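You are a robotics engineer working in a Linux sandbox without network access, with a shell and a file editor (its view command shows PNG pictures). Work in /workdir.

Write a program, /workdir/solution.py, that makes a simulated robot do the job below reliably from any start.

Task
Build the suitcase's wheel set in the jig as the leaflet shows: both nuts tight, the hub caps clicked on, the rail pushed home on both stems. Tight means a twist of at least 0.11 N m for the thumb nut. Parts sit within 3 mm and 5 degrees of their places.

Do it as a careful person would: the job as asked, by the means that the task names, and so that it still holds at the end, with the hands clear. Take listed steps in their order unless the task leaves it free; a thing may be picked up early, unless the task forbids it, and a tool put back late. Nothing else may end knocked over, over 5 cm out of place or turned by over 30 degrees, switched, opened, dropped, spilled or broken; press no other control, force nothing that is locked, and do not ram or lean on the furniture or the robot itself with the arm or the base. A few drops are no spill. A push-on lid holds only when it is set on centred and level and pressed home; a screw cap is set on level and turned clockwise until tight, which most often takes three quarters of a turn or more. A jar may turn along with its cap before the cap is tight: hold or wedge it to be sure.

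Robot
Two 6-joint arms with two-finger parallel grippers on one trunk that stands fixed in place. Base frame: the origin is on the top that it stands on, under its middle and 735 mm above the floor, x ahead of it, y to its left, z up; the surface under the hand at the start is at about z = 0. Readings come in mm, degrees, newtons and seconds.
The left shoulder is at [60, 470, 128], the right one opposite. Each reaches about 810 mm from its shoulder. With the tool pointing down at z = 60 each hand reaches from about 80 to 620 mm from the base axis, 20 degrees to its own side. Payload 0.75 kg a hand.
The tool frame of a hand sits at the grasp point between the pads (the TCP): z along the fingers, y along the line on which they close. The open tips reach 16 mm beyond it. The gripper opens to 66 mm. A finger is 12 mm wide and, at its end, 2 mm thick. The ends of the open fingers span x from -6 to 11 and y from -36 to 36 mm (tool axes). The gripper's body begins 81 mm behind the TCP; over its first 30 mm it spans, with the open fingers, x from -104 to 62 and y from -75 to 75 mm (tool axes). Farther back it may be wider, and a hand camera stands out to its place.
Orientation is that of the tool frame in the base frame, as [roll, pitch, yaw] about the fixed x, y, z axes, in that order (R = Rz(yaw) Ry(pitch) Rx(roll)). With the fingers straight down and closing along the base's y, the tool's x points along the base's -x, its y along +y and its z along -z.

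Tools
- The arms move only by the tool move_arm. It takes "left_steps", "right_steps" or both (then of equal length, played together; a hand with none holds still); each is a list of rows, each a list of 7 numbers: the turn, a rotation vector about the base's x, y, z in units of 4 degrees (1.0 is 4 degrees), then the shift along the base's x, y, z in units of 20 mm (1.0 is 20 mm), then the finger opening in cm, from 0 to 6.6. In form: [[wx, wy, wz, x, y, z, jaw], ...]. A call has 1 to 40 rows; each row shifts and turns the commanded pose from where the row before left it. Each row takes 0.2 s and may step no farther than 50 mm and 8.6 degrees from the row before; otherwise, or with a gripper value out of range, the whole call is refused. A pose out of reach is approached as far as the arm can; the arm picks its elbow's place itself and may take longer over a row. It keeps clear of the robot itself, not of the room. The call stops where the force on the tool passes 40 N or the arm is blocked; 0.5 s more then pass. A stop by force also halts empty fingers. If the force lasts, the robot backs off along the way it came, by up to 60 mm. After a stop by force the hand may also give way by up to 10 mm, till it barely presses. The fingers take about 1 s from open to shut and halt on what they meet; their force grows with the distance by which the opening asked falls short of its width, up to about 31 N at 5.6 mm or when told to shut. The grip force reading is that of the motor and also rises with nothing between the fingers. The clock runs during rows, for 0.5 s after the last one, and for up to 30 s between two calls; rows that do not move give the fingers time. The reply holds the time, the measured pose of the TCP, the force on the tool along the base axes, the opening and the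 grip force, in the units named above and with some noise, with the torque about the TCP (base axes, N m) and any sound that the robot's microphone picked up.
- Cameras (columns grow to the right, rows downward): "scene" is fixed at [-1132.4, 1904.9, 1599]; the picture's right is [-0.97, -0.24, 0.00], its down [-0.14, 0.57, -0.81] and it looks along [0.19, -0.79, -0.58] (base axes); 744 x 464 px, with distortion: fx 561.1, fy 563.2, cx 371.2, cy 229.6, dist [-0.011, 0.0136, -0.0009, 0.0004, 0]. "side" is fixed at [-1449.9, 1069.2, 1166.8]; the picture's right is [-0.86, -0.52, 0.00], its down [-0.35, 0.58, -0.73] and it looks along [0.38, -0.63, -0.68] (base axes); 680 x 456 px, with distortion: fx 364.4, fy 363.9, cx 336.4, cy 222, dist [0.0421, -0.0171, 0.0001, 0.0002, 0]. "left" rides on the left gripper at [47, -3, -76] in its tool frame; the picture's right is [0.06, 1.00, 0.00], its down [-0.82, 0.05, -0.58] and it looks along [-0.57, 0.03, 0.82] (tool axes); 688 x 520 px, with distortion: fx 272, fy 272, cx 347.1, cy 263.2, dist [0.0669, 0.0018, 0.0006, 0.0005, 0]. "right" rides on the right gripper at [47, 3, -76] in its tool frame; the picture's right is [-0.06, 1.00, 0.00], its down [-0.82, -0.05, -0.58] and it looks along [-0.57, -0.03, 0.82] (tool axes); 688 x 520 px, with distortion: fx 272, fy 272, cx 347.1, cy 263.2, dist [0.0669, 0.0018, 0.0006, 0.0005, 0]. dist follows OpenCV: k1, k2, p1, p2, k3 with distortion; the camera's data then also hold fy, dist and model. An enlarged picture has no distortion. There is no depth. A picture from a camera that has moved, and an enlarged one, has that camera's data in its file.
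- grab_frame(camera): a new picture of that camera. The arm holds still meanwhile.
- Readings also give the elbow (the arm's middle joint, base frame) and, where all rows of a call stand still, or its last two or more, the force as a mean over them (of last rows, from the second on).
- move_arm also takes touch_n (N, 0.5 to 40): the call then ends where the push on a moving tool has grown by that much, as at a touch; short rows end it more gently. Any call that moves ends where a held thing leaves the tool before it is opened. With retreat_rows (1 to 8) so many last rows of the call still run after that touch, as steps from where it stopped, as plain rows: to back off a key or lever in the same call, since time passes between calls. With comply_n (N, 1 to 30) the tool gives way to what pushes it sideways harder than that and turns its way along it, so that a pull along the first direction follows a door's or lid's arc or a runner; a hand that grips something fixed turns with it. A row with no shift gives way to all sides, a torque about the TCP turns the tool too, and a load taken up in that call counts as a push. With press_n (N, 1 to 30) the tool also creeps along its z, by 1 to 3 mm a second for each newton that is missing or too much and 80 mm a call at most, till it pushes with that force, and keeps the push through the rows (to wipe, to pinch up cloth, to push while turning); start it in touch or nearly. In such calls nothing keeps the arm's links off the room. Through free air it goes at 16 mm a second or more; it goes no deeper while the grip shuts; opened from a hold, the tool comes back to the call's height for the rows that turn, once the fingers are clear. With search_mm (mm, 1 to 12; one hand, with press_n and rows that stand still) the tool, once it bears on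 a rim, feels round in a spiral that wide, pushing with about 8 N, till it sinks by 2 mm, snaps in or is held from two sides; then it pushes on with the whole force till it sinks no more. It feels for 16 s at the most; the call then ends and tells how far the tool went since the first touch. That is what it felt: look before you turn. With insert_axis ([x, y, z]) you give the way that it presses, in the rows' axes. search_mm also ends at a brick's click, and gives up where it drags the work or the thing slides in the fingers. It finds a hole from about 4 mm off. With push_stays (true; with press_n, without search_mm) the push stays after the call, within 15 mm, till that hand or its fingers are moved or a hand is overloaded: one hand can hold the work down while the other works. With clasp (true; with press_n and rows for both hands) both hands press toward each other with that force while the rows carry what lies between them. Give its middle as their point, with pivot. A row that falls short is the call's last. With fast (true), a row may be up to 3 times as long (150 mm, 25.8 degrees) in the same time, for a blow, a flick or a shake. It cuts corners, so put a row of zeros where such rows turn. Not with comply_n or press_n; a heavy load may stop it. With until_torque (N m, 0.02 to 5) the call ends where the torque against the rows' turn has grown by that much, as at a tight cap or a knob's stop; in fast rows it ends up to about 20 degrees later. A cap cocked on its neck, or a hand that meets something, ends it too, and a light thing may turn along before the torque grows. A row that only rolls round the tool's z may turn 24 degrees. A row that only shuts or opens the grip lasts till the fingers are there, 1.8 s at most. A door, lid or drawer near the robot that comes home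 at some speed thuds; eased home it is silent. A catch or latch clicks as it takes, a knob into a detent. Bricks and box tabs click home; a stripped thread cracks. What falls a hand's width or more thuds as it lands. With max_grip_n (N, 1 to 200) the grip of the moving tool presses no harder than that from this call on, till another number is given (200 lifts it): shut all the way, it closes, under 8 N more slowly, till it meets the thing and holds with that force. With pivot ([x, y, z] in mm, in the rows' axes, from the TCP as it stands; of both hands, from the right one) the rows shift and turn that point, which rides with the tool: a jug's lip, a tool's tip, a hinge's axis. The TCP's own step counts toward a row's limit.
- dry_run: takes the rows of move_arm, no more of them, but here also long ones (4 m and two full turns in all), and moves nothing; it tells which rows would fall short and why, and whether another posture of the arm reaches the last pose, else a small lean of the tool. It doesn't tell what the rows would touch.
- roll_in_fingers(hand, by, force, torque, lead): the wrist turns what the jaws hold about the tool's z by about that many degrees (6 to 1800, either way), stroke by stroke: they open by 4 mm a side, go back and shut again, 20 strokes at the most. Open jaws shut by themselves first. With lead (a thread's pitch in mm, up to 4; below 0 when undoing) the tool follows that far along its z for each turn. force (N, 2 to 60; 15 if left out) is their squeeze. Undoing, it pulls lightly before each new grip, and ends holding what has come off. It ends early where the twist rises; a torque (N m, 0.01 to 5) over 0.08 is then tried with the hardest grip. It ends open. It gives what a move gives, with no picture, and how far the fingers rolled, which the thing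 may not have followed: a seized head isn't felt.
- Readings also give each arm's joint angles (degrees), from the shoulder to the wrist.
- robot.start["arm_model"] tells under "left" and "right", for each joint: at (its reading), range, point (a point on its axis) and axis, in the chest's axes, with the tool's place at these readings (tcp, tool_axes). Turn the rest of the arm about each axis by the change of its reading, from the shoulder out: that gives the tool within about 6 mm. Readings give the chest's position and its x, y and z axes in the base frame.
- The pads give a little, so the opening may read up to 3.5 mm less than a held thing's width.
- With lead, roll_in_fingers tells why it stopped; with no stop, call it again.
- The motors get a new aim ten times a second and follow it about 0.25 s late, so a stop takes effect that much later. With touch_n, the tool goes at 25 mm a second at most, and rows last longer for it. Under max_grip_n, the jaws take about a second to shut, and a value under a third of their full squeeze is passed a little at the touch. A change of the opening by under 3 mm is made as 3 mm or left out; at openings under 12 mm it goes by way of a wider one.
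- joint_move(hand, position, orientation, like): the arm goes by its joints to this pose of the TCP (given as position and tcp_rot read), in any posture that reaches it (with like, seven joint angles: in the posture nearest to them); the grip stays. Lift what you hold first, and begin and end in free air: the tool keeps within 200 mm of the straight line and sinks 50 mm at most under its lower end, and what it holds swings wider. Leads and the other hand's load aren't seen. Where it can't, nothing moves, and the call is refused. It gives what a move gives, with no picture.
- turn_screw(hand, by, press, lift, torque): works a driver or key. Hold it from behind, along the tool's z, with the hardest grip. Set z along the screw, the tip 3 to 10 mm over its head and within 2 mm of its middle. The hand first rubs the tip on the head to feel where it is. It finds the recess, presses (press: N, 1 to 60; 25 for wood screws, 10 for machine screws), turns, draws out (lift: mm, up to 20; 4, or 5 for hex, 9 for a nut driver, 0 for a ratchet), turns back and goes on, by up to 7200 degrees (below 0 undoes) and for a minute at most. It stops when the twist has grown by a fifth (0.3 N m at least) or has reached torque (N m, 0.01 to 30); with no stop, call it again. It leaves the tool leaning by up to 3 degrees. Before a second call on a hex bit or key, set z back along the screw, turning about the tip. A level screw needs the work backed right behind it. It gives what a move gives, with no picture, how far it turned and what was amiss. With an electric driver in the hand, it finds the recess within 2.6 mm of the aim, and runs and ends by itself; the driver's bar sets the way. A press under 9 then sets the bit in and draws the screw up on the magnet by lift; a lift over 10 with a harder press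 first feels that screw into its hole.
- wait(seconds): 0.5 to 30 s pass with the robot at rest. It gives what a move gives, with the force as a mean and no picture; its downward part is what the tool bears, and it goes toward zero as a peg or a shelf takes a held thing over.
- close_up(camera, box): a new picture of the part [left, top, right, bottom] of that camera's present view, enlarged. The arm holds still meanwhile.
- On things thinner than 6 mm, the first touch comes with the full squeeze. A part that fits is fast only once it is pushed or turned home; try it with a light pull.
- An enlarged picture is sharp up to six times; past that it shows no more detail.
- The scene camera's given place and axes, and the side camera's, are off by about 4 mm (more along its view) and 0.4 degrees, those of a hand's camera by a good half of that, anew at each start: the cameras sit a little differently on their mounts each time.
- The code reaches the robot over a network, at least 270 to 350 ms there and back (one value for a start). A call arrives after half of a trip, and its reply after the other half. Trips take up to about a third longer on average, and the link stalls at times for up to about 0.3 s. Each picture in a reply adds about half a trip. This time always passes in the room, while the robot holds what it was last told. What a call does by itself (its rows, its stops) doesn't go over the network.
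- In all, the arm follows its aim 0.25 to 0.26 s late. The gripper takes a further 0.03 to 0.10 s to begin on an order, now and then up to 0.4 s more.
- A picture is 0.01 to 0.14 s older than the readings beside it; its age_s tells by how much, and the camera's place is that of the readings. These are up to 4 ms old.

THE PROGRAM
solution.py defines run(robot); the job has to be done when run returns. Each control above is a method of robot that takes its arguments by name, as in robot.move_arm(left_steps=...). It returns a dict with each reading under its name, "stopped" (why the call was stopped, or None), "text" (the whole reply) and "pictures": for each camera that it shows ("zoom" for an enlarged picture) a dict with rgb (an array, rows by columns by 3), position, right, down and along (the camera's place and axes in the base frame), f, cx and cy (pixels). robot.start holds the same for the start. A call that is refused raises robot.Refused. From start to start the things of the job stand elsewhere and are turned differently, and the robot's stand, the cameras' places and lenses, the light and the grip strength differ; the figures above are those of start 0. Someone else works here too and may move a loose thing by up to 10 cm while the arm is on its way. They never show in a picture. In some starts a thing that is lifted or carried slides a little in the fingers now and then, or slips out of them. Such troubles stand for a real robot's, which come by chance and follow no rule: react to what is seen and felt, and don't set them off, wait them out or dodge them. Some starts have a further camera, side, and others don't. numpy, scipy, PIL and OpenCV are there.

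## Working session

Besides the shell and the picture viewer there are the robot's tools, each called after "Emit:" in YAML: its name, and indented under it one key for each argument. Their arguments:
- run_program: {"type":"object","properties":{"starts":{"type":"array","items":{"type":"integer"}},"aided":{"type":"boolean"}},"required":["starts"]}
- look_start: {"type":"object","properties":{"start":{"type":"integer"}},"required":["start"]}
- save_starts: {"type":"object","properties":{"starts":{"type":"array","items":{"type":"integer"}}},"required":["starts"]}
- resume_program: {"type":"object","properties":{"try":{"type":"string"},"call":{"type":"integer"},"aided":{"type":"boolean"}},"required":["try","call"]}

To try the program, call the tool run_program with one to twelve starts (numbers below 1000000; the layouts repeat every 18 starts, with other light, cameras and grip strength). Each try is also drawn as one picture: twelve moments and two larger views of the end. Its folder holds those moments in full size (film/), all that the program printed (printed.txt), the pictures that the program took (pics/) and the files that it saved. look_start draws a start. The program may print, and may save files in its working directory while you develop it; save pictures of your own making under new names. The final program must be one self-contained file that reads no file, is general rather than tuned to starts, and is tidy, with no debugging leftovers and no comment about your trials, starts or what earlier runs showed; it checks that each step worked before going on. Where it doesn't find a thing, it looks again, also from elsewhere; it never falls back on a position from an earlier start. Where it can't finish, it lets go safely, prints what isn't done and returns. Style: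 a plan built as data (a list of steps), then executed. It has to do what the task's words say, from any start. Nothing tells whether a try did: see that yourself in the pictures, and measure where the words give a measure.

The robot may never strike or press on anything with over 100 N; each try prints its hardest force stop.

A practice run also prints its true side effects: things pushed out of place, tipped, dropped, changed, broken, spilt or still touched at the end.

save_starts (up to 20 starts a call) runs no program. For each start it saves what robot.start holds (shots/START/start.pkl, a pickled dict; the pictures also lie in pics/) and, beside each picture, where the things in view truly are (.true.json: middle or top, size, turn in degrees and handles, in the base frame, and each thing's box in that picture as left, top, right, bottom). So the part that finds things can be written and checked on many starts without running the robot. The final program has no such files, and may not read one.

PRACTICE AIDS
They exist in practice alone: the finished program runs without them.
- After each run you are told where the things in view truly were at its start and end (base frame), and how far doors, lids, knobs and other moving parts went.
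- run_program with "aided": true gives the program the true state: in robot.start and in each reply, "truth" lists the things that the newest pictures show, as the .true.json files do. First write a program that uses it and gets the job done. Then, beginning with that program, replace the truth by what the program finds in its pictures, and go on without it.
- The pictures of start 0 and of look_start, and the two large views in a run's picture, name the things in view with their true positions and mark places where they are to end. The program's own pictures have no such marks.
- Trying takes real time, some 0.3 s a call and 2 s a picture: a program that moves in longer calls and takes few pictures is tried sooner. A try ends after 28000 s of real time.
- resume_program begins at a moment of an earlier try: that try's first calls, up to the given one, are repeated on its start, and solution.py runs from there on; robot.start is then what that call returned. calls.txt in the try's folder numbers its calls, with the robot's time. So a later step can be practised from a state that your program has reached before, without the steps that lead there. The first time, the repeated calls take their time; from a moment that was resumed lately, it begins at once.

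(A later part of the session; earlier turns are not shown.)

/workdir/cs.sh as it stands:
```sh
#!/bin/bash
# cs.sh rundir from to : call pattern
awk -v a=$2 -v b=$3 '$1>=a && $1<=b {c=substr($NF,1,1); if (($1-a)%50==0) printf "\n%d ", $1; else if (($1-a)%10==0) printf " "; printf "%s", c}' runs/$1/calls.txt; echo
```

```bash
cd /workdir && cat m/f_build.py
```

```text
# ---------------------------------------------------------------- building

AXLE_FOOT = 12.0  # heights of each part's foot in the finished set
AXLE_TIP = AXLE_FOOT + AXLE.height
LOWER_WHEEL, LEG_SEAT, UPPER_WHEEL, WASHER_SEAT, NUT_SEAT, CAP_SEAT = 20.0, 33.0, 46.0, 59.0, 63.5, 63.0
RAIL_HOME = np.array([-62.0, -11.5, BOARD_TOP])  # from midway between the axles, in the jig's axes
STEM_LENGTH = 26.0
STROKE = 310.0  # how far the wrist turns a nut at a time
TIGHT = 0.18  # N m at the wrist: the nut's twist, the wrist's friction and a margin


class Job(Handler):
    """The steps of the build, all done with the right hand."""

    def attempt(self, name, action, arguments, tries=10):
        """Do a step of the plan; after a setback, clear up and begin it again."""
        for count in range(tries):
            try:
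                if count:
                    self.recover()
                return action(self, *arguments)
            except (Setback, self.robot.Refused, np.linalg.LinAlgError) as setback:
                self.note("SETBACK", setback)
                print(f"Setback in '{name}': {setback}.")
                trouble = setback
        raise Impasse(trouble)

    # -- fitting a held part

    def height(self):
        return self.arm.carried(self.arm.hold.foot)[2]

    def engage(self, place, rim, yaws, stir=0.0):
        """Set the held thing on a rim, trying each turn of the tool, until it goes a little way in."""
        arm, hold, kind = self.arm, self.arm.hold, self.arm.hold.thing.kind
        for attempt, yaw in enumerate(yaws):
            target = np.array([*place[:2], rim - 0.5]) + (attempt > 1 and not stir) * unit(180 + 100 * (attempt - 2))
            self.travel(arm, hold.pose_for([*target[:2], rim + 20], yaw))
            self.check_hold(arm)
            if kind is LEG:
                yaw += wrap(self.yaw - hold.yaw - yaw)
            arm.approach(hold.pose_for(target, yaw), hold.foot, 5)
            self.note("engaged", arm.carried(hold.foot) - target)
            arm.press(dip=5)
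            self.note("dipped", arm.carried(hold.foot) - target)
            if kind in (WHEEL, LEG, WASHER) and rim - 3 < self.height() < rim - 1:  # caught askew on the tip
                arm.relax()
                arm.move(hold.pose_for(target - [0, 0, 3], yaw), step=2)
                arm.press(dip=5)
                self.note("righted", arm.carried(hold.foot) - target)
            if stir and self.height() > rim - 2.5:
                arm.stir(stir)
                self.note("stirred", arm.carried(hold.foot) - target)
            if kind is BEARING and self.height() > rim - 2.5:
                arm.bear_down(10)
                self.note("borne", arm.carried(hold.foot) - target)
            if kind is NUT and self.height() > rim - 2.5:
                arm.twist(180, 8.4)
                self.note("screwed", arm.carried(hold.foot) - target)
                if self.height() > rim - 2:
                    arm.twist(-240, 8.4)
                else:
                    return
            if kind is AXLE:
                for angle in (11, -22, 11):
                    if self.height() > rim - 4.5:
                        arm.press(dip=8)
                        arm.twist(angle)
                        self.note("twisted", arm.carried(hold.foot) - target)
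            if self.height() < rim - {AXLE: 4.5, BEARING: 1.5}.get(kind, 2.5):
                return
            arm.relax()
            arm.move(hold.pose_for([*target[:2], rim + 20], yaw), step=8)
        if kind is CAP:  # its dome must be underneath
            hold.thing.kind = UPTURNED[CAP]
        raise Setback(f"the {kind.name} does not go in")

    def sink(self, foot, force=0.0):
        """Go straight on down to this height of the foot and bear on it; how much too high the foot stays."""
        arm = self.arm
        arm.move(at_height(arm.goal, foot - (axes_of(arm.goal) @ arm.hold.foot)[2]), step=5, onward=True)
        if force:
            arm.press(force)
        self.note("sunk", foot, "excess", self.height() - foot, "off", (arm.pose - arm.goal)[[0, 1, 3, 4, 5]], np.round(arm.reply["right_contact_force"]))
        return self.height() - foot

    def press_on(self, top, *forces, until=lambda: False):
        """Press on a point with the fingertips."""
        arm, pose = self.arm, make_pose(top + TIP, self.arm.pose[3])
        arm.opening = 12.0
        self.travel(arm, pose + [0, 0, 12, 0, 0, 0])
        arm.approach(pose, TIP, 5)
        with suppress(Setback):  # a stop on force only ends the push
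            for force in forces:
                if not until():
                    arm.bear_down(force)
                    self.note("pressed", force, arm.pose - pose, np.round(arm.reply["right_contact_force"]))
        arm.relax()
        arm.move(arm.pose + [0, 0, 12, 0, 0, 0], step=8)

    # -- checking a fitted part

    def inspect(self, kind, station, seat):
        """Where a part's foot is at a station, from two views; None if it does not show there."""
        arm, expected = self.arm, at_height(self.stations[station], seat)
        above = make_pose((*expected[:2], max(seat + kind.face + 30, AXLE_TIP + FINGERTIP + 14)), arm.pose[3])
        if apart(arm.pose, above) < 12:
            arm.move(at_height(arm.pose, above[2]), step=15)
        else:
            self.travel(arm, above)
        arm.opening, system, sums = FULL_OPENING, np.zeros((3, 3)), np.zeros(3)
        for shift in (-10, 38):
            arm.move(above + [*shift * unit(above[3]), 0, 0, 0], step=25, rest=2)
            fit = self.measure(arm, kind, expected, self.yaw, 4.0)
            if fit is None or kind is BEARING and fit.contrast < 15:
                return None
            eye = self.view.place - [0, 0, kind.face]
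            ray = (fit.centre - eye) / np.linalg.norm(fit.centre - eye)
            across = np.eye(3) - np.outer(ray, ray)
            system, sums = system + across, sums + across @ eye
        foot = np.linalg.solve(system, sums)
        self.note("inspect", kind.name, foot - expected, fit.yaw - self.yaw)
        return foot

    def confirm(self, thing, station, seat, seen_by=None, slack=3.5):
        """See that a part sits on its seat, and take it off the list of loose things."""
        foot = self.inspect(seen_by or thing.kind, station, seat)
        if foot is None:
            raise Setback(f"the {thing.kind.name} is not in its place")
        if foot[2] - seat > slack:
            thing.foot = foot
            raise Setback(f"the {thing.kind.name} is not down on its seat")
        self.bench.strike(thing)
        return foot

    # -- the steps

    def seat_axle(self, station):
        self.fetch(self.next_loose(AXLE))
        self.engage(self.stations[station], BOARD_TOP, self.yaw + np.array([0, 30, 15, 45, 0, 30, 15, 45]), stir=3)
        self.sink(AXLE_FOOT, 4)
        self.stations[station, :2] = self.confirm(self.let_go(self.arm, AXLE_FOOT), station, AXLE_FOOT)[:2]

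    def slide_on(self, kind, station, seat):
        """Slide a wheel, a leg or a washer down an axle."""
        arm, hold = self.arm, self.fetch(self.next_loose(kind))
        yaw = 40 + wrap(self.yaw - hold.yaw - 40) if kind is LEG else self.yaw
        self.engage(self.stations[station], AXLE_TIP, [yaw] * 6)
        for foot in np.append(np.arange(AXLE_TIP - 12, seat + 6, -14), seat - 0.5):
            if self.sink(foot) > 4:
                arm.stir(2, 2)
        if self.height() > seat + 8:
            raise Setback(f"the {kind.name} sticks on the axle")
        if kind is WHEEL:
            arm.press(6)
        thing = self.let_go(arm, seat)
        if kind is LEG:
            return self.confirm(thing, station, seat, slack=14)
        if kind is WASHER:
            if self.inspect(BEARING, station, UPPER_WHEEL) is not None:
                raise Setback("the washer does not cover the bearing")
            return self.bench.strike(thing)
        foot = self.confirm(thing, station, seat, BEARING)
        if apart(foot, self.stations[station]) < 2:
            self.stations[station, :2] += 0.5 * (foot - self.stations[station])[:2]

    def start_bearing(self, wheel):
        """Take a bearing and push it a little way into a wheel that lies on the table."""
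        arm = self.arm
        if self.choose_grasp(wheel, True)[0] is None:
            self.bring_in(wheel)
        hold = self.fetch(self.next_loose(BEARING))
        for _ in range(3):
            grasp = self.choose_grasp(wheel, True)[1]
            if grasp is None:
                break
            self.travel(arm, self.high(arm, hold.pose_for(wheel.foot + 35 * unit(grasp[0]) + [0, 0, 60], grasp[0]), 0))
            if self.still_there(arm, wheel):
                wheel.bearing, rim = hold.thing, wheel.foot[2] + WHEEL.height
                self.engage(wheel.foot, rim, [grasp[0]] * 4, stir=1.5)
                with suppress(Setback):  # a stop on force only ends the push
                    self.sink(rim - 5, 8)
                if self.height() > rim:
                    raise Setback("the bearing has come out of the wheel")
                self.let_go(arm, rim, spare=4.0)
                return arm.move(arm.pose + [0, 0, 14, 0, 0, 0], step=8)
        raise Setback("the wheel has been moved")

    def press_bearing(self):
        """Press a bearing home in a wheel."""
        wheel, pressed_from = self.next_loose(WHEEL), []
        for _ in range(6):
            if wheel.bearing is None:
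                self.start_bearing(wheel)
            proud = self.pride(wheel)
            if proud is None:
                if apart(wheel.foot, wheel.bearing.foot) > 15:  # the wheel went without it
                    wheel.bearing.foot[2], wheel.bearing.upset = 0.0, True
                wheel.bearing = None
                continue
            self.bench.strike(wheel.bearing)
            if proud < 1.2 or len(pressed_from) > 1 and pressed_from[-1] - 0.3 < proud < 2.2:
                return
            self.press_on(wheel.foot + [0, 0, BEARING.height + proud], 25 if pressed_from else 22)
            pressed_from.append(proud)
        self.bring_in(wheel)
        raise Setback("the bearing does not go home")

    def pride(self, wheel):
        """How far the bearing stands too high in a wheel; None if there is none in it."""
        arm, yaw, readings = self.arm, self.arm.pose[3], []
        arm.opening = FULL_OPENING
        for turn in (0, np.copysign(60, arm.bearing_to(wheel.foot) - yaw)):  # glare can hide it from one side
            self.travel(arm, make_pose(wheel.foot + [0, 0, 50], yaw + turn))
            hub = self.measure(arm, WHEEL, wheel.foot, span=4.0)
            if hub is None or hub.share < 0.6:
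                self.search(wheel)
                raise Setback("the wheel has been moved")
            wheel.foot, home = hub.centre, hub.centre + [0, 0, BEARING.face] - self.view.place
            for rise in (0, 4, 8):
                fit = self.view.fit(BEARING.outline, BEARING.colour, wheel.foot + [0, 0, BEARING.face + rise], 0.0, 2.0)
                if fit and fit.share > 0.35 and fit.contrast > 15:
                    ray = fit.centre - self.view.place
                    proud = ray[2] * (home[:2] @ ray[:2]) / (ray[:2] @ ray[:2]) - home[2]
                    self.note("pride", proud, fit.growth, fit.share, fit.contrast)
                    readings.append((fit.share > 0.5, fit.share * fit.contrast, proud))
            if any(clear for clear, *_ in readings):
                break
        return max(readings)[2] if readings else None

    def screw_nut(self, station):
        """Set a nut on its thread and turn it, stroke by stroke, until it holds the twist."""
        arm, place, nut = self.arm, self.stations[station], self.next_loose(NUT)
        start = make_pose((*place[:2], NUT_SEAT + 4 + FINGERTIP), arm.bearing_to(place) + STROKE / 2)
        if apart(nut.foot, place) > 6:
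            self.fetch(nut)
            self.engage(place, AXLE_TIP + 0.5, [start[3] - 60] * 6)
            if self.sink(AXLE_TIP - 4, 5) < -3:  # an upturned nut finds no thread and slides right down
                arm.twist(arm.pose[3] - start[3], 8.4)
                arm.relax()
                arm.move(arm.pose + [0, 0, 30, 0, 0, 0], step=8)
                nut.kind = UPTURNED[NUT]
                raise Setback("the nut is upside down")
            arm.twist(arm.pose[3] - start[3] + STROKE, 8.4)
            self.let_go(arm, NUT_SEAT + 3)
        else:
            arm.opening = opening_for(NUT)
            self.travel(arm, start + [0, 0, 20, 0, 0, 0])
        for _ in range(14):
            arm.twist(arm.pose[3] - start[3], 8.4)
            for _ in range(3):
                if np.linalg.norm(arm.pose[:3] - start[:3]) > 1.8:
                    arm.approach(start, TIP, 2, 0.8)
            if not NUT.fits(arm.grip(0, max_grip_n=20)):
                self.recover()
                self.search(nut)
                raise Setback("the nut is not on its thread")
            arm.twist(STROKE, 8.4, until_torque=0.1)
            self.note("stroke", arm.pose - start, arm.gap, arm.reply["right_wrist_torque"][2])
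            tight = arm.reply["stopped"] and self.holds_twist()
            arm.relax()
            arm.grip(opening_for(NUT), max_grip_n=200)
            if tight:
                return self.confirm(nut, station, NUT_SEAT, slack=2.5)
        raise Setback("the nut does not get tight")

    def holds_twist(self):
        """Creep on clockwise; whether the twist rises to that of a tight nut."""
        arm, twists = self.arm, []
        while arm.joints[5] < STROKE / 2 + 6 and len(twists) < 14:
            arm.twist(3, 1.5)
            twists.append(arm.reply["right_wrist_torque"][2])
            if len(twists) >= 3 and not 0.07 < np.mean(twists[-3:]) < TIGHT:
                break
        self.note("creep", np.array(twists))
        return len(twists) >= 3 and np.mean(twists[-3:]) >= TIGHT

    def click_cap(self, station):
        """Set a cap on a nut and press on it until it snaps."""
        arm, place, cap = self.arm, self.stations[station], self.next_loose(CAP)
        if apart(cap.foot, place) > 6:
            self.fetch(cap)
            arm.snapped = False
            self.engage(place, NUT_SEAT + NUT.height, [self.yaw] * 4, stir=1.5)
            self.sink(CAP_SEAT + 2, 3)
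            self.let_go(arm, CAP_SEAT + 3)
            arm.move(arm.pose + [0, 0, 22, 0, 0, 0], step=10)
        self.press_on(at_height(place, CAP_SEAT + CAP.height + 3), 10, 17, 23, until=lambda: arm.snapped)
        if arm.snapped:
            return self.bench.strike(cap)
        if self.inspect(CAP, station, CAP_SEAT) is None:
            self.search(cap)
        self.confirm(cap, station, CAP_SEAT, slack=1.5)

    def rail_place(self, short, aside=0.0):
        """The rail's foot when it stands this far short of home."""
        return self.stations.mean(0) + about(2, self.yaw) @ (RAIL_HOME + [-short, aside, 0])

    def rail_error(self, foot):
        return (foot - self.rail_place(0)) @ about(2, self.yaw)

    def stand_rail(self):
        """Stand the rail on the board behind the stems."""
        arm = self.arm
        hold = arm.hold or self.fetch(self.next_loose(RAIL))
        bearing = arm.bearing_to(self.middle)
        pose = hold.pose_for(self.rail_place(STEM_LENGTH + 10), bearing + wrap(self.yaw + 90 - hold.yaw - bearing, 180))
        self.travel(arm, hover_over(pose))
        arm.glide(pose + [0, 0, 15, 0, 0, 0], step=20)
        arm.approach(pose - [0, 0, 0.5, 0, 0, 0], hold.foot, 5)
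        self.let_go(arm, BOARD_TOP)

    def push_rail(self):
        """Slide the rail over the board, onto both stems and up against their collars."""
        arm, rail = self.arm, self.next_loose(RAIL)
        hold = self.fetch(rail)
        error = self.rail_error(rail.foot)
        if not -60 < error[0] < 6 or abs(error[1]) > 12 or abs(wrap(rail.yaw - self.yaw - 90, 180)) > 10:
            self.stand_rail()
            raise Setback("the rail was not behind the stems")
        yaw = arm.pose[3] + wrap(self.yaw + 90 - rail.yaw, 180)
        for aside in (0, 0, 1.5, -1.5, 3, -3):
            if self.rail_error(arm.carried(hold.foot))[0] < 5 - STEM_LENGTH:
                for short in (STEM_LENGTH + 7, STEM_LENGTH + 2, STEM_LENGTH - 10):
                    arm.move(hold.pose_for(self.rail_place(short, aside), yaw), step=2, onward=short < STEM_LENGTH + 7, rest=2)
                    self.note("push", short, self.rail_error(arm.carried(hold.foot)), arm.pose[3:], np.round(arm.reply["right_contact_force"]))
        if self.rail_error(arm.carried(hold.foot))[0] > 5 - STEM_LENGTH:
            arm.move(hold.pose_for(self.rail_place(-13), yaw), step=2, onward=True, rest=3)
            self.note("pushed", self.rail_error(arm.carried(hold.foot)), arm.pose[3:], np.round(arm.reply["right_contact_force"]))
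        self.let_go(arm, BOARD_TOP)
        self.over_rail(arm, rail)
        fit = trace_rail(arm.look(), rail.foot, rail.yaw)
        if fit is None:
            raise Setback("the rail does not show")
        ends = [self.rail_error(fit.centre + end * unit(fit.yaw))[0] for end in (-75, 75)]
        self.note("rail ends", ends, self.rail_error(fit.centre), fit.share)
        if min(ends) < -2.2:
            raise Setback("the rail is not home")


BOTH = (0, 1)
PLAN = [("survey the bench", Job.survey, ())]
PLAN += [(f"axle {n + 1} in its pocket", Job.seat_axle, (n,)) for n in BOTH]
for n in BOTH:
    PLAN += [(f"lower bearing {n + 1}", Job.press_bearing, ()), (f"lower wheel {n + 1}", Job.slide_on, (WHEEL, n, LOWER_WHEEL))]
PLAN += [(f"leg {n + 1}", Job.slide_on, (LEG, n, LEG_SEAT)) for n in BOTH]
for n in BOTH:
    PLAN += [(f"upper bearing {n + 1}", Job.press_bearing, ()), (f"upper wheel {n + 1}", Job.slide_on, (WHEEL, n, UPPER_WHEEL))]
PLAN += [(f"washer {n + 1}", Job.slide_on, (WASHER, n, WASHER_SEAT)) for n in BOTH]
PLAN += [(f"thumb nut {n + 1}", Job.screw_nut, (n,)) for n in BOTH]
PLAN += [(f"hub cap {n + 1}", Job.click_cap, (n,)) for n in BOTH]
PLAN += [("rail behind the stems", Job.stand_rail, ()), ("rail home", Job.push_rail, ())]


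def run(robot):
    job = Job(robot)
    for done, step in enumerate(PLAN):
        try:
            job.attempt(*step)
        except Impasse as trouble:
            print(f"Stopped: {trouble}. Not done: {', '.join(name for name, *_ in PLAN[done:])}.")
            break
    else:
        print("The wheel set is built.")
    job.withdraw()
```

```bash
cd /workdir && cat m/e_job.py
```

```text
# ---------------------------------------------------------------- moving parts about

SURVEY = {
    "left": [(260, 220, 250, -15, 0, 20), (210, 230, 250, -15, -10, 20), (240, 20, 250, 15, -10, 20),
             (310, 100, 250, 30, -10, 20), (370, 120, 250, 0, -10, 20), (410, 120, 250, 0, -20, 20),
             (420, 140, 250, -90, 20, -25), (470, 130, 250, 60, -20, -10), (350, 80, 150, 10, 0, -20),
             (260, 60, 140, 30, 15, 0), (200, 40, 130, -10, -15, -10), (240, 0, 150, -60, 0, 15),
             (330, 20, 150, -110, -15, 0), (330, 60, 130, -150, 0, -10)],
    "right": [(330, -430, 250, 15, -20, 20), (480, -450, 250, -10, 0, -10), (310, -430, 250, 0, -10, 20),
              (300, -460, 250, 0, 20, 20), (100, -250, 250, -15, 10, 10), (150, -200, 250, 15, -10, 20),
              (220, -90, 250, 15, 10, 20), (310, -90, 250, 135, -20, -20), (250, -200, 250, 105, -20, 0),
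              (100, -330, 250, 105, -20, -10), (240, -340, 250, 125, -20, -25), (330, -420, 250, 105, -20, -20),
              (460, -310, 250, 120, -20, -20), (470, -180, 250, 120, -20, -20), (380, -130, 150, 120, -10, -15),
              (260, -120, 150, 90, 15, 0), (330, -60, 130, 10, 10, -15), (420, -240, 140, 60, 0, -20),
              (260, -240, 140, -30, 20, 20), (400, -340, 150, -60, -20, 0), (300, -330, 160, -100, 0, 15),
              (400, -280, 120, 0, 0, 0), (400, -110, 120, 0, 0, 0), (330, -220, 260, 0, -20, -20), (250, -20, 110, 60, 0, 0)]}
PARKING = {"left": make_pose((280, 380, 300), -20), "right": make_pose((300, -420, 230), 10)}


@dataclass
class Hold:
    """A thing in a hand."""
    thing: Thing
    foot: np.ndarray  # in the tool frame
    yaw: float  # the thing's turn less the tool's
    pitch: float  # the tool's lean about its y at which the thing is level
    share: float = 0.0  # how well its outline has fitted

    def pose_for(self, foot, yaw):
        """The pose, at this turn of the tool, that puts the thing's foot there."""
        pose = make_pose(foot, yaw, self.pitch * unit(yaw - 90)[:2])
        pose[:3] -= axes_of(pose) @ self.foot
        return pose


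class Handler:
    """Finds loose parts, takes them and carries them, with one arm at a time."""

    def __init__(self, robot):
        self.robot = robot
        self.arms = {side: Arm(robot, side) for side in ("left", "right")}
        self.arm = self.busy = self.arms["right"]

    def note(self, *words):
        pass

    # -- getting about

    def high(self, arm, pose, z=TRAVEL):
        """This pose at travelling height, leaning outward and drawn in toward the shoulder as far as need be."""
        pose = at_height(pose, max(z, pose[2]))
        while arm.joints_for(pose)[4] > 117:
            pose[4:] += 2 * unit(arm.bearing_to(pose) - 90)[:2]
        while arm.joints_for(pose)[2] < 28:
            pose[:3] -= 4 * unit(arm.bearing_to(pose))
        return pose

    def rise(self, arm):
        here = arm.pose
        if here[2] < TRAVEL - 10:
            clear = here + [*(-min(HOVER, TRAVEL - here[2]) * axes_of(here)[:, 2]), 0, 0, 0]
            arm.move(self.high(arm, clear, 0), self.high(arm, clear), step=25)
        if arm.played > 40:
            arm.restart(self.high(arm, arm.pose + [0, 0, 5, 0, 0, 0]))

    def use(self, arm):
        """Get the other arm out of the way."""
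        if arm is not self.busy:
            self.park(self.busy)
        self.busy = arm

    def travel(self, arm, pose):
        """Go to a pose over the top of everything."""
        self.use(arm)
        if apart(arm.pose, pose) > 12 or abs(arm.pose[3] - pose[3]) > 12 or arm.played == np.inf:
            self.rise(arm)
            arm.glide(self.high(arm, pose), pose)
        else:
            arm.glide(pose, step=25)

    def park(self, arm):
        self.rise(arm)
        parking = PARKING[arm.side]
        over = self.high(arm, (arm.pose + parking) / 2, parking[2])
        arm.move(self.high(arm, arm.pose, 220), over, parking)

    # -- the survey

    def survey(self):
        pictures, marks = {}, {}
        for side, arm in self.arms.items():
            arm.restart(self.high(arm, arm.pose, 300))
        for side, arm in self.arms.items():
            shots = []
            for pose in SURVEY[side]:
                self.travel(arm, np.array(pose, float))
                shots.append((arm.reading, arm.picture()))
            *marks[side], misfit = arm.calibrate(shots)
            pictures[side] = [picture for _, picture in shots]
            self.note("calibrated", side, len(marks[side][0]), misfit, arm.errors)
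        self.align_arms(marks)

        def plans(*sides):
            return (Plan.below(self.arms[side].view_of(picture)) for side in sides for picture in pictures[side])

        jig = find_jig([fit for plan in plans("right") for fit in detect(plan, SCREW)])
        if jig is None:
            raise Setback("the jig was not found")
        self.middle, self.yaw = jig
        self.stations = self.middle * [1, 1, 0] + POCKET_PLACES @ about(2, self.yaw).T
        self.bench = Bench(plans("right", "left"))
        self.bench.things += [Thing(STACK, station.copy()) for station in self.stations]
        self.note("jig", self.middle, self.yaw, [(t.kind.name, *t.foot[:2].round().tolist()) for t in self.bench.things])

    def align_arms(self, marks):
        """Turn each arm's world about its shoulder until the landmarks that both saw fall together."""
        def swung(side, angle):
            shoulder = SHOULDERS[side][:2]
            return (marks[side][1] - shoulder) @ about(2, angle)[:2, :2].T + shoulder

        angles = np.zeros(2)
        for gate in (40, 15, 5):
            near = apart(swung("left", angles[0])[:, None], swung("right", angles[1])[None]) < gate
            i, j = np.nonzero(near & (marks["left"][0][:, None] == marks["right"][0]))
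            angles = least_squares(lambda a: np.append(swung("left", a[0])[i] - swung("right", a[1])[j], 0.3 * a),
                                   angles, loss="soft_l1").x
        self.arms["left"].errors[0] += angles[0]
        self.arms["right"].errors[0] += angles[1]
        self.note("aligned", angles, len(i))

    # -- finding loose parts

    def level(self, point):
        """The height of what a part at this place stands on."""
        local = (point - self.middle) @ about(2, self.yaw)
        return BOARD_TOP if np.all(abs(local[:2]) < BOARD_HALF) else 0.0

    def may_be(self, thing, kind, point, level, view):
        """Whether a sighting in this posture, at this point and level, can be the thing."""
        bench, moved = self.bench, apart(point, thing.foot)
        others = bench.others(thing, -1 if thing.foot[2] in (0, BOARD_TOP) else 8)
        sightline = view.slide(point, level + np.arange(3, 80, 12)[:, None])
        if any(apart(sightline if t.kind is STACK else point, t.foot).min() < 15 for t in others if (kind, t.kind) != (WHEEL, BEARING)):
            return False
        if kind.solids and bench.room(sightline, thing).min() < 0:
            return False
        if moved < 8 and kind is thing.kind:
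            return level == thing.foot[2]
        in_range = in_work_area(point) and (moved < 300 or thing not in bench.things)
        return in_range and level == self.level(point) and (level > 0 or bench.read(bench.cover, point) < 0.7)

    def sight(self, plan, thing):
        """Update a loose thing, posture and all, from a plan; how far it has moved, or None if it does not show."""
        proper = thing.kind.proper
        postures = dict.fromkeys([thing.kind, proper] + [fallen for fallen in FALLEN if fallen.proper is proper and thing.upset])
        for kind in sorted(postures, key=lambda kind: bool(kind.solids)):  # an outline tells more than a silhouette
            fits = [fit for level in {0, BOARD_TOP, thing.foot[2]} for fit in detect(plan, kind, level)
                    if self.may_be(thing, kind, fit.centre, level, plan.view)]
            if fits:
                fit = min(fits, key=lambda f: apart(f.centre, thing.foot))
                if kind is ON_RIM.get(proper):  # glare or shade can hide the colour of one that lies flat
                    top = plan.view.slide(fit.centre, fit.centre[2] - kind.face + proper.face)
                    flat = plan.view.fit(proper.outline, proper.colour, top, 0.0, 6.0)
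                    if flat and flat.share > 0.5:
                        kind, fit = proper if thing.kind.solids else thing.kind, flat
                moved = apart(fit.centre, thing.foot)
                if kind.period > 90 or kind.period and (kind is not thing.kind or moved > 10):
                    thing.yaw += wrap(fit.yaw - thing.yaw, kind.period)
                thing.kind, thing.foot = kind, np.append(fit.centre[:2], round(fit.centre[2] - kind.face, 3))
                self.note("sight", kind.name, thing.foot, moved, fit.yaw, fit.growth, fit.share)
                return moved

    def search(self, thing):
        """Look for a thing from all round its last place, then from the survey's poses; how far it has moved."""
        near = [(arm, make_pose([*thing.foot[:2], 175] + 60 * unit(arm.bearing_to(thing.foot) + turn), arm.bearing_to(thing.foot) + turn))
                for turn in (0, 100, -100, 160) for arm in [self.busy]]
        near = [(arm, pose) for arm, pose in near if arm.reaches(pose, 28) and self.roomy(arm, pose)]
        far = sorted(((self.arms[side], np.array(pose, float)) for side in SURVEY for pose in SURVEY[side]),
                     key=lambda look: apart(look[1][:3] + look[1][2] * axes_of(look[1])[:, 2], thing.foot) + 120 * (look[0] is not self.busy))
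        for count, (arm, pose) in enumerate(near + far):
            thing.upset |= count > 2
            arm.opening = 0 if arm.hold else FULL_OPENING
            self.travel(arm, pose)
            moved = self.sight(Plan.below(arm.look()), thing)
            if moved is not None:
                return moved
        raise Impasse(f"the {thing.kind.name} cannot be found")

    def roomy(self, arm, pose):
        """Whether the hand is well clear of the robot and of all that stands on the table."""
        hand = pose[:3] + hand_points(FULL_OPENING) @ axes_of(pose).T
        return min(apart(pose, TRUNK), apart(pose, SHOULDERS[arm.side])) > 200 and self.bench.room(hand).min() > 10

    def still_there(self, arm, thing):
        """Look at a thing from where the hand is; if it has gone, find it again."""
        here, kind, yaw, view = arm.pose, thing.kind, thing.yaw, arm.look()
        moved = self.sight(Plan.around(view, thing.foot, 160, thing.foot[2] + kind.face), thing)
        hidden = moved is None
        if hidden:
            moved = self.search(thing)
        if thing.kind is not kind:
            raise Setback(f"found the {thing.kind.name} instead")
        if hidden:
            if moved > 3 or kind is RAIL:
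                return False
            self.travel(arm, here)
        if kind is RAIL:
            return moved < 15
        return moved < 10 and abs(thing.yaw - yaw) < (16 if kind.solids else 8)

    def over_rail(self, arm, rail):
        """Go where the camera looks straight down on the rail's middle, with the rail across the picture."""
        bearing = arm.bearing_to(rail.foot)
        yaws = bearing + wrap(rail.yaw + np.array([90, -90]) - bearing)
        poses = [make_pose(rail.foot + 47 * unit(yaw) + [0, 0, 180], yaw) for yaw in sorted(yaws, key=lambda yaw: abs(yaw - bearing))]
        self.travel(arm, next((pose for pose in poses if arm.reaches(pose)), self.high(arm, poses[0])))

    def next_loose(self, kind):
        """The next part of this kind to be used, set right if it has fallen over."""
        thing = next((t for t in self.bench.things if t.kind.proper is kind), None)
        if thing is None:
            thing = Thing(kind, self.middle.copy())
            self.search(thing)
            self.bench.put(thing)
        while thing.kind.tipping:
            self.tip(thing)
        return thing

    # -- taking and leaving them

    def clear_of_body(self, arm, pose, margin=12.0):
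        """Whether the arm can come down to this pose without meeting the robot itself."""
        if body_distance(arm, pose) > 240:
            return True
        for body in (TRUNK, SHOULDERS[arm.side]):
            if apart(pose, body) < 200:
                pose = pose - make_pose(margin * unit(heading(pose[:3] - body)))
        self.use(arm)
        return arm.permits(self.high(arm, arm.pose), self.high(arm, hover_over(pose)), hover_over(pose), pose)

    def choose_grasp(self, thing, to_work):
        arms = [self.arm] if to_work else self.arms.values()
        options = sorted((grasp[0] + (0.5 if arm is not self.busy else 0), arm.side, *grasp[1:])
                         for arm in arms for grasp in grasps(self.bench, arm, thing, to_work))
        for margin in (12.0,) if to_work else (12.0, 0.0):
            for cost, side, *grasp in options[:70]:
                if not (to_work and cost > 6) and self.clear_of_body(self.arms[side], grasp_pose(thing, *grasp), margin):
                    self.note("grasp", thing.kind.name, side, cost, np.array(grasp))
                    return self.arms[side], grasp
        return None, None

    def pick(self, thing, to_work=True):
        """Take a thing and tell with which arm; None if there is no grasp, or none with which the right hand can work."""
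        for _ in range(4):
            arm, grasp = self.choose_grasp(thing, to_work)
            if arm is None:
                return None
            yaw, arm.opening = thing.yaw, FULL_OPENING
            thing.missed += (tuple(grasp),)
            if thing.kind is RAIL:
                self.over_rail(arm, thing)
            else:
                self.travel(arm, hover_over(grasp_pose(thing, *grasp)))
            if self.still_there(arm, thing):
                grasp = np.add(grasp, [thing.yaw - yaw, 0, thing.yaw - yaw])
                if thing.kind is RAIL:
                    self.travel(arm, hover_over(grasp_pose(thing, *grasp)))
                self.close_on(arm, thing, grasp_pose(thing, *grasp))
                thing.missed = ()
                return arm
            thing.missed = ()
        raise Setback(f"the {thing.kind.name} keeps moving")

    def close_on(self, arm, thing, pose):
        kind = thing.kind
        arm.opening = opening_for(kind)
        above = pose - np.append(max(kind.height - kind.tips + 8, 14) * axes_of(pose)[:, 2], [0, 0, 0])
        for _ in range(3):
            arm.glide(above, step=20)
            if apart(arm.pose, above) < 2.5:
                break
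        arm.approach(pose, TIP, 5)
        if arm.pose[2] - pose[2] > 1.5:
            arm.press(dip=arm.pose[2] - pose[2])
        self.note("at grasp", arm.pose - pose)
        if arm.pose[2] - pose[2] > 3.5:
            raise Setback(f"the fingers did not get down round the {kind.name}")
        arm.grip(0)
        self.note("gap", arm.gap, arm.pose - pose)
        if not kind.fits(arm.gap):
            thing.yaw += 90 * (kind.period == 90)  # it looks square, so it lies the other way
            raise Setback(f"the {kind.name} is not in the fingers")
        axes = axes_of(arm.pose)
        foot = (thing.foot - arm.pose[:3]) @ axes
        arm.hold = Hold(thing, foot * [1, 0, 1], thing.yaw - arm.pose[3], np.degrees(np.arcsin(-axes[2, 0])))
        self.bench.strike(thing)
        self.check_hold(arm)

    def check_hold(self, arm):
        """Measure where the thing sits in the fingers."""
        hold, kind = arm.hold, arm.hold.thing.kind
        if not kind.fits(arm.gap):
            raise Setback(f"the {kind.name} has slipped out")
        fit = kind is not RAIL and not kind.solids and self.measure(arm, kind, arm.carried(hold.foot), arm.pose[3] + hold.yaw)
        if kind in (WHEEL, BEARING) and (fit.share if fit else 0) < hold.share - 0.25:
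            raise Setback(f"the {kind.name} has tilted in the fingers")
        if fit:
            hold.share = max(hold.share, fit.share)
            bore = self.view.bore(LEG_BORE, fit.centre + [0, 0, LEG.face], 4.0) if kind is LEG else None
            if bore is not None:
                self.note("bore", bore - fit.centre)
                fit.centre[:2] = bore[:2]
            hold.foot = (fit.centre - arm.pose[:3]) @ axes_of(arm.pose)
            hold.yaw = fit.yaw - arm.pose[3]

    def measure(self, arm, kind, foot, yaw=0.0, span=3.0):
        """Fit a part's outline in an enlarged view, near this place of its foot; None if it does not show."""
        face = foot + [0, 0, kind.face]
        self.view = arm.look_closely(face, np.linalg.norm(kind.outline.points, axis=1).max() + 10)
        fit = self.view.fit(kind.outline, kind.colour, face, yaw, span)
        self.note("measure", kind.name, "z", foot[2], fit and (fit.centre - face, fit.yaw - yaw, fit.growth, fit.share, fit.contrast))
        if fit and fit.share > 0.33:
            fit.centre[2] = foot[2]
            return fit

    def let_go(self, arm, level, spare=12.0):
        thing = arm.hold.thing
        thing.foot, thing.yaw = np.append(arm.carried(arm.hold.foot)[:2], level), arm.pose[3] + arm.hold.yaw
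        arm.release(thing.kind.width + spare)
        arm.hold = None
        self.bench.put(thing)
        return thing

    def set_down(self, arm):
        """Put a held thing on a free spot where the right hand can work on it."""
        hold, kind, options = arm.hold, arm.hold.thing.kind, []
        spots = np.moveaxis(np.mgrid[120:520:12, -500:110:12, :1], 0, -1).reshape(-1, 3).astype(float)
        room, reach = self.bench.room(spots + [0, 0, 2]), apart(spots, SHOULDERS["right"])
        fine = (room > (WHEEL if kind is BEARING else kind).width / 2 + 8) & (reach > 260) & (reach < 530) & (apart(spots, TRUNK) > 170)
        costs = apart(spots, arm.pose) / 300 - np.minimum(room, 60) / 15
        for spot, cost in sorted(zip(spots[fine].tolist(), costs[fine]), key=lambda option: option[1]):
            for turn in (0, -25, 25, -50, 50, -90, 90, -130, 130, -160, 160):
                pose = hold.pose_for(spot, arm.bearing_to(spot) + turn)
                if not (arm.reaches(pose, 32) and arm.reaches(hover_over(pose), 28)):
                    continue
                placed = Thing(kind, np.array(spot), pose[3] + hold.yaw)
                tipping = tipping_grasp(self.bench, self.arm, placed)[0] if kind.tipping else 0
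                if tipping < 4:
                    (middles, radii), hand = placed.discs(), pose[:3] + hand_points(opening_for(kind)) @ axes_of(pose).T
                    tight = max(0, 14 - (self.bench.room(middles) - radii).min()) + max(0, 8 - self.bench.room(hand).min())
                    options.append((cost + tight + tipping + folding(arm, pose) + abs(turn) / 100, pose))
            if len(options) > 200:
                break
        options.sort(key=lambda option: option[0])
        pose = next((pose for _, pose in options[:70] if self.clear_of_body(arm, pose)), None)
        if pose is None:
            raise Setback("there is no free spot")
        self.note("set down", pose, options[0][0], len(options))
        self.travel(arm, hover_over(pose))
        arm.move(pose + [0, 0, 10, 0, 0, 0], step=12)
        arm.move(pose - [0, 0, 1.5, 0, 0, 0], step=5)
        self.let_go(arm, 0.0)
        arm.move(hover_over(pose), step=25)

    def tip(self, thing):
        """Tip a fallen thing into its next posture."""
        arm = self.arm
        self.fetch(thing)
        *swing, down, back = tipping_poses(thing, arm.pose)
        arm.glide(*swing)
        arm.approach(down, TIP, 5)
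        self.note("tipped", arm.pose - down)
        self.let_go(arm, thing.foot[2])
        thing.kind, thing.upset = thing.kind.tipping.result, True
        arm.move(back, step=8)
        arm.move(self.high(arm, make_pose(back[:3], back[3])))

    def bring_in(self, thing):
        """Ferry a thing to where the right hand can work on it."""
        arm = self.pick(thing, to_work=False)
        if arm is None:
            raise Setback(f"the {thing.kind.name} is out of reach")
        self.set_down(arm)

    def fetch(self, thing):
        """Take a thing in the right hand, ready to fit it or to tip it."""
        for _ in range(3):
            if self.pick(thing):
                return self.arm.hold
            self.bring_in(thing)
        raise Setback(f"the {thing.kind.name} cannot be taken")

    def recover(self):
        """Empty the working hand and lift it clear; what has slipped out of it is looked for where it fell."""
        arm = self.busy
        arm.back_off()
        if arm.hold:
            thing = arm.hold.thing
            if thing.kind.fits(arm.grip(0, max_grip_n=200)):
                self.set_down(arm)
            else:
                thing.foot, thing.upset, arm.hold = np.append(arm.pose[:2], self.level(arm.pose[:3])), True, None
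                self.bench.put(thing)
        arm.grip(max(arm.gap + 12, 30), max_grip_n=200)
        self.rise(arm)

    def withdraw(self):
        """Leave the bench with both hands empty and clear."""
        for _ in range(3):
            try:
                self.recover()
                return self.park(self.busy)
            except (Setback, self.robot.Refused):
                self.busy.forget()
```

```bash
cd /workdir && cat m/c_arm.py
```

```text
# ---------------------------------------------------------------- the arms

CAMERA_PLACES = {"left": np.array([47.0, -2.8, -75.8]), "right": np.array([47.0, 2.8, -75.8])}
CAMERA_AXES = {side: Rotation.from_euler("xyz", [-35.1, 0, turn], degrees=True).as_matrix()
               for side, turn in (("left", 86.56), ("right", 93.44))}
FULL_OPENING = 66.0
SHOULDER_STIFFNESS, ELBOW_STIFFNESS, ELBOW_FRICTION = 3000.0, 5000.0, 3000.0  # N mm a degree, and N mm


class Setback(Exception):
    """Something went wrong that another try may put right."""


class Impasse(Exception):
    """The job cannot go on."""


class Arm:
    """One soft arm, driven in true poses.

    A joint truly stands at its reading plus a constant offset, and trails its command by a lag
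    that depends on the way it last turned. Every command is sent ahead by that lag.
    """

    def __init__(self, robot, side):
        self.robot, self.side = robot, side
        self.errors = np.zeros(13)  # six joint offsets, the camera's shift and tilt on its mount, the arm's tilt
        self.mount = CAMERA_PLACES[side]
        self.skew = (np.zeros(3), np.eye(3))  # how the pictures' data differ from the readings
        self.lags = {1: np.array([0.15, -0.25, 0.1, 0.2, 0.3, 0.1]),
                     -1: np.array([-0.15, -2.15, -1.0, -0.2, -0.25, -0.2])}
        self.cast = np.zeros(2)
        self.opening, self.hold, self.snapped = FULL_OPENING, None, False
        self.read(robot.start)
        self.forget()

    def read(self, reply):
        self.reply = reply
        axes = Rotation.from_euler("xyz", reply[self.side + "_tcp_rot"], degrees=True).as_matrix()
        self.reading = (np.array(reply[self.side + "_position"], float), axes)
        self.joints = inverse(self.side, *self.reading)
        self.gap = reply[self.side + "_finger_gap"]
        self.snapped |= "heard: snap" in reply.get("text", "")

    def tool_at(self, joints, errors=None):
        """The true place and axes of the tool at these readings."""
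        errors = self.errors if errors is None else errors
        point, axes = forward(self.side, joints + errors[:6])
        tilt, shoulder = rotation([*errors[11:], 0]), SHOULDERS[self.side]
        return shoulder + (point - shoulder) @ tilt.T, tilt @ axes

    def pose_at(self, joints):
        return pose_of(*self.tool_at(joints), joints[0] - joints[5])

    @property
    def pose(self):
        return self.pose_at(self.joints)

    def joints_for(self, pose):
        tilt, shoulder = rotation([*self.errors[11:], 0]), SHOULDERS[self.side]
        return inverse(self.side, shoulder + (pose[:3] - shoulder) @ tilt, tilt.T @ axes_of(pose)) - self.errors[:6]

    def reaches(self, pose, elbow=24):
        q = self.joints_for(pose)
        within = np.all(q > JOINT_LIMITS[0]) and np.all(q < JOINT_LIMITS[1])
        return bool(within and q[2] > elbow and abs(q[0] - pose[3]) < JOINT_LIMITS[1, 5])

    def bearing_to(self, point):
        return heading(np.asarray(point)[:2] - SHOULDERS[self.side][:2])

    def lag(self, joints, ways):
        """The lag of joints that turn these ways; the shoulder sags the more the farther it reaches."""
        reach = apart(forward(self.side, joints)[0], SHOULDERS[self.side])
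        return np.where(ways > 0, self.lags[1], self.lags[-1]) - [0, 0.0025 * (reach - 400), 0, 0, 0, 0]

    def rows(self, commands, longest=49.0, widest=8.5):
        """Rows that lead from the present command through these."""
        rows, (point, axes) = [], forward(self.side, self.sent)
        for command in commands:
            new_point, new_axes = forward(self.side, command)
            shift = new_point - point
            turn = Rotation.from_matrix(new_axes @ axes.T).as_rotvec(degrees=True)
            n = int(max(np.linalg.norm(shift) / longest, np.linalg.norm(turn) / widest)) + 1
            rows += [[*(turn / n / 4).tolist(), *(shift / n / 20).tolist(), self.opening / 10]] * n
            point, axes = new_point, new_axes
        return rows

    def send(self, commands, **options):
        """Play joint commands."""
        rows = self.rows(np.array(commands) + self.push)
        for first in range(0, len(rows), 40):
            self.read(self.robot.move_arm(**{self.side + "_steps": rows[first:first + 40]}, **options))
            if self.reply["stopped"] or "out of reach" in self.reply["text"]:
                self.forget()
                if "until_torque" in options and "torque" in str(self.reply["stopped"]):
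                    return
                raise Setback(f"the {self.side} arm stopped short: {self.reply['stopped'] or 'out of reach'}")
        self.command, self.sent = commands[-1].copy(), commands[-1] + self.push
        self.played += len(rows)

    def forget(self):
        """The command is no longer known: take it to be the reading until the next restart."""
        self.command, self.sent, self.goal = self.joints.copy(), self.joints.copy(), self.pose
        self.ways, self.push, self.played = np.zeros(6), np.zeros(6), np.inf

    def restart(self, pose):
        """Go to a nearby pose in free air by an absolute command, which undoes the drift of the rows played."""
        goal = self.joints_for(pose)
        ways = np.where(goal > self.joints, 1, -1)
        command = goal + self.lag(goal, ways)
        point, axes = forward(self.side, command)
        try:
            self.read(self.robot.joint_move(
                hand=self.side, position=point.tolist(), like=list(self.reply[self.side + "_joint angles"]),
                orientation=Rotation.from_matrix(axes).as_euler("xyz", degrees=True).tolist()))
        except self.robot.Refused:
            return
        self.command, self.sent, self.goal = command, command, pose
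        self.ways, self.push, self.played = ways, np.zeros(6), 0

    def move(self, *poses, step=40.0, onward=False, rest=0, **options):
        """Follow straight lines, from where the hand is or, to keep up a push, onward from its last goal."""
        path, self.push = [self.goal if onward else self.pose], np.zeros(6)
        for pose in poses:
            change = pose - path[-1]
            n = int(max(np.linalg.norm(change[:3]) / step, np.linalg.norm(change[3:]) / min(8, step))) + 1
            path += [path[-1] + change * k / n for k in range(1, n + 1)]
        path.insert(-1, 0.25 * path[-2] + 0.75 * path[-1])
        expected, commands = self.joints_for(path[0]), [self.command]
        for pose in path[1:]:
            goal = self.joints_for(pose)
            turning = abs(goal - expected) > 0.1
            ways = np.where(turning, np.sign(goal - expected), self.ways)
            if np.any((ways != self.ways)[1:3]):
                commands.append(np.where(ways != self.ways, expected + 0.8 * self.lag(goal, ways), commands[-1]))
            commands.append(np.where(turning, goal + self.lag(goal, ways), commands[-1]))
            expected, self.ways = np.where(turning, goal, expected), ways
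        self.goal = path[-1]
        self.send(commands[1:] + commands[-1:] * rest, **options)

    def glide(self, *poses, step=40.0):
        """Move through free air, and learn from it how far the shoulder and the elbow trail just here."""
        self.move(*poses, step=step, rest=1)
        misses = np.clip(self.command - self.joints - self.lag(self.joints, self.ways), -0.8, 0.8) * abs(self.ways)
        for way, lag in self.lags.items():
            lag[1:3] += (np.where(self.ways == way, 0.5, 0.25) * misses)[1:3]

    def permits(self, *poses):
        """Whether the robot's own body leaves room for these poses."""
        path = [a + (b - a) * k / 3 for a, b in zip((self.pose, *poses), poses) for k in (1, 2, 3)]
        rows = self.rows([self.joints_for(pose) for pose in path], 500, 120)
        return "short by" not in self.robot.dry_run(**{self.side + "_steps": rows})["text"]

    def back_off(self):
        """If the robot's own body has held the arm up, move a little away from it."""
        if "would meet" in self.reply.get("text", ""):
            poses = (self.pose + make_pose(20 * unit(heading(self.pose) + turn) + [0, 0, 15]) for turn in (0, 45, -45, 90, -90))
            self.send([self.joints_for(next((pose for pose in poses if self.permits(pose)), self.pose))])
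            self.forget()

    def relax(self):
        """Stop pushing: put every command in the middle of its joint's play."""
        self.ways, self.push, self.goal = np.zeros(6), np.zeros(6), self.pose
        self.send([self.joints + (self.lag(self.joints, np.ones(6)) + self.lag(self.joints, -np.ones(6))) / 2])

    def press(self, force=0.0, dip=0.0):
        """Bear down with about this force, or dip by this much if nothing is in the way.

        Only the shoulder and the elbow are wound up, so a blocked hand stays upright and in its place.
        """
        reach = apart(self.pose, SHOULDERS[self.side])
        overhang = reach - UPPER_ARM * np.sin(np.radians(self.joints[1] + ELBOW_OFFSET))
        push = np.array([0, force * reach / SHOULDER_STIFFNESS + np.degrees(dip / reach),
                         max(force * overhang - ELBOW_FRICTION, 0) / ELBOW_STIFFNESS, 0, 0, 0])
        change, self.push = push - self.push, push
        self.send([self.command - change * share for share in (0.75, 0.5, 0.25, 0, 0, 0)])

    def bear_down(self, force):
        """Press with this force, and keep it up while the work gives."""
        start = self.pose[2]
        for share in (0.5, 1, 1):
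            self.press(share * force, dip=start - self.pose[2])

    def stir(self, radius, laps=3):
        """Swing the tool's tip out and back in a spiral, with the wrist."""
        phases = np.linspace(0, 1, 12 * laps + 1)
        swing = np.degrees(radius / HAND) * np.sin(np.pi * phases) ** 0.5
        turns = np.zeros((len(phases), 6))
        turns[:, 3], turns[:, 4] = swing * np.cos(2 * np.pi * laps * phases), swing * np.sin(2 * np.pi * laps * phases)
        self.send(self.command + turns)

    def twist(self, angle, pace=3.0, **options):
        """Roll the tool clockwise, by so much a row."""
        rolls = np.linspace(0, angle, int(abs(angle) / pace) + 2)[1:]
        self.goal, self.ways[5] = self.goal - [0, 0, 0, angle, 0, 0], np.sign(angle)
        self.send([self.command + roll * np.eye(6)[5] for roll in rolls], **options)

    def carried(self, point, joints=None):
        """Where a point of the tool frame is."""
        tcp, axes = self.tool_at(self.joints if joints is None else joints)
        return tcp + axes @ point

    def approach(self, pose, point, lift, within=0.5):
        """Set a point of the tool down where it is in this pose.

        The hand stops a little short, the wrist, which has the finest steps, takes aim,
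        and the shoulder alone lowers it the rest of the way.
        """
        target, raised = pose[:3] + axes_of(pose) @ point, self.joints_for(pose)
        raised[1] -= np.degrees(lift / apart(pose, SHOULDERS[self.side]))
        self.glide(self.pose_at(raised), step=10)
        for attempt in range(8):
            here = self.carried(point)
            rates = np.column_stack([self.carried(point, self.joints + 0.1 * np.eye(6)[j]) - here for j in (1, 3, 4)]) * 10
            turns = np.linalg.solve(rates, target - here)
            astray = abs(turns) * np.linalg.norm(rates, axis=0) > within + 0.03 * attempt
            if attempt == 7 or not astray[1:].any():
                break
            command = self.command.copy()
            for j, turn in zip(np.array([3, 4])[astray[1:]], turns[1:][astray[1:]]):
                way = self.ways[j] = np.sign(turn)
                command[j] = way * max(way * (self.joints[j] + turn + self.lags[way][j]), way * command[j] + 0.15)
            self.send([command] * 2)
        reached, command = self.joints.copy(), self.command.copy()
        reached[1] += turns[0]
        command[1], self.ways[1] = (reached + self.lag(reached, np.ones(6)))[1], 1
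        self.goal = self.pose_at(reached)
        self.send([self.command + (command - self.command) * k / 3 for k in (1, 2, 3)])

    def grip(self, opening, **options):
        self.opening = min(opening, FULL_OPENING)
        self.send([self.command] * 2, **options)
        return self.gap

    def release(self, opening):
        """Ease the grip before opening, so that nothing springs away."""
        self.relax()
        for squeeze in (8, 2):
            self.grip(0, max_grip_n=squeeze)
        self.grip(opening, max_grip_n=200)

    def cameras(self, joints, errors):
        """The true place and axes of the hand's camera."""
        point, axes = self.tool_at(joints, errors)
        return point + axes @ (self.mount + errors[6:9]), axes @ rotation([*errors[9:11], 0]) @ CAMERA_AXES[self.side]

    def joints_in(self, picture):
        """The joint readings at the moment of a picture, from the camera's data."""
        u, _, v = np.linalg.svd(camera_axes(picture))
        axes = self.skew[1].T @ u @ v @ CAMERA_AXES[self.side].T
        return inverse(self.side, picture["position"] - self.skew[0] - axes @ self.mount, axes)

    def view_of(self, picture):
        return View(picture, self.cast, *self.cameras(self.joints_in(picture), self.errors))

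    def picture(self):
        return self.robot.grab_frame(camera=self.side)["pictures"][self.side]

    def look(self, picture=None):
        picture = picture or self.picture()
        self.joints = self.joints_in(picture)
        return self.view_of(picture)

    def look_closely(self, point, radius):
        """An enlarged view of a level circle."""
        whole = View(self.robot.start["pictures"][self.side], self.cast, *self.cameras(self.joints, self.errors))
        pixels = whole.project(point + radius * unit(np.arange(0, 360, 30)))
        size = np.array(whole.rgb.shape[1::-1]) - 2
        half = size / 2 * np.clip(np.max(np.ptp(pixels, axis=0) / size), 0.17, 1)
        middle = np.clip((pixels.min(0) + pixels.max(0)) / 2, half, size - half)
        box = np.concatenate([middle - half, middle + half]).round().astype(int).tolist()
        return self.look(self.robot.close_up(camera=self.side, box=box)["pictures"]["zoom"])

    def calibrate(self, shots):
        """Find the errors that make the landmarks in all (reading, picture) pairs fall together."""
        pictures = [picture for _, picture in shots]
        self.cast = colour_cast(pictures)
        turns = [camera_axes(p) @ (axes @ CAMERA_AXES[self.side]).T for (_, axes), p in shots]
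        shifts = least_squares(lambda s: np.ravel([point + s[:3] + axes @ s[3:] - p["position"] for (point, axes), p in shots]),
                               np.append(np.zeros(3), self.mount), loss="soft_l1", f_scale=0.2).x
        self.mount, self.skew = shifts[3:], (shifts[:3], Rotation.from_matrix(turns).mean().as_matrix())
        joints = np.array([self.joints_in(p) for p in pictures])
        doubt = np.array([1, 1, 1, 3, 3, 3, 3, 3, 3, 0.25, 0.25, 0.6, 0.6])
        for gates in ((45, 30, 20, 12, 6), (6, 3, 2)):
            marks = []
            for shot, picture in enumerate(pictures):
                plan = Plan.below(self.view_of(picture))
                marks += [(shot, k, fit.centre[2], *(fit.centre - plan.view.place) @ plan.view.axes)
                          for k, kind in enumerate(LANDMARKS) for fit in detect(plan, kind)]
            shot, kind, z, *rays = np.array(marks).reshape(-1, 6).T
            shot, rays = shot.astype(int), np.transpose(rays)
            ranges = np.linalg.norm(rays, axis=1)

            def landmarks(errors):
                places, axes = self.cameras(joints, errors)
                ways = np.einsum("nij,nj->ni", axes[shot], rays)
                return (places[shot] + ways * ((z - places[shot, 2]) / ways[:, 2])[:, None])[:, :2]

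            def misfit(errors):
                points = landmarks(errors)
                return np.concatenate([((points[i] - points[j]) * weights).ravel(), 0.1 * errors / doubt])

            for gate in gates:
                points = landmarks(self.errors)
                close = (apart(points[:, None], points[None]) < gate) & (kind[:, None] == kind)
                i, j = np.nonzero(np.triu(close, 1))
                weights = (300 / np.hypot(ranges[i], ranges[j]) / np.sqrt(close.sum(1)[i]))[:, None]
                self.errors = least_squares(misfit, self.errors, loss="soft_l1", f_scale=gate / 20).x
        paired = np.union1d(i, j)
        return kind[paired], landmarks(self.errors)[paired], np.median(abs(misfit(self.errors)))


def camera_axes(picture):
    return np.column_stack([picture[key] for key in ("right", "down", "along")])
```

```bash
cd /workdir && cat runs/079_start237/printed.txt | head -30; ./cs.sh 079_start237 915 970 | cut -c1-260
```

```text
Setback in 'thumb nut 2': the nut is not on its thread.
Stopped: the nut on its rim cannot be found. Not done: thumb nut 2, hub cap 1, hub cap 2, rail behind the stems, rail home.

915 mjmcmmmmmm mmmmmmmmmm mmmmmmmmmm mmmmmmmmmm mmmmmmmmmj
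965 mgmgjm
```

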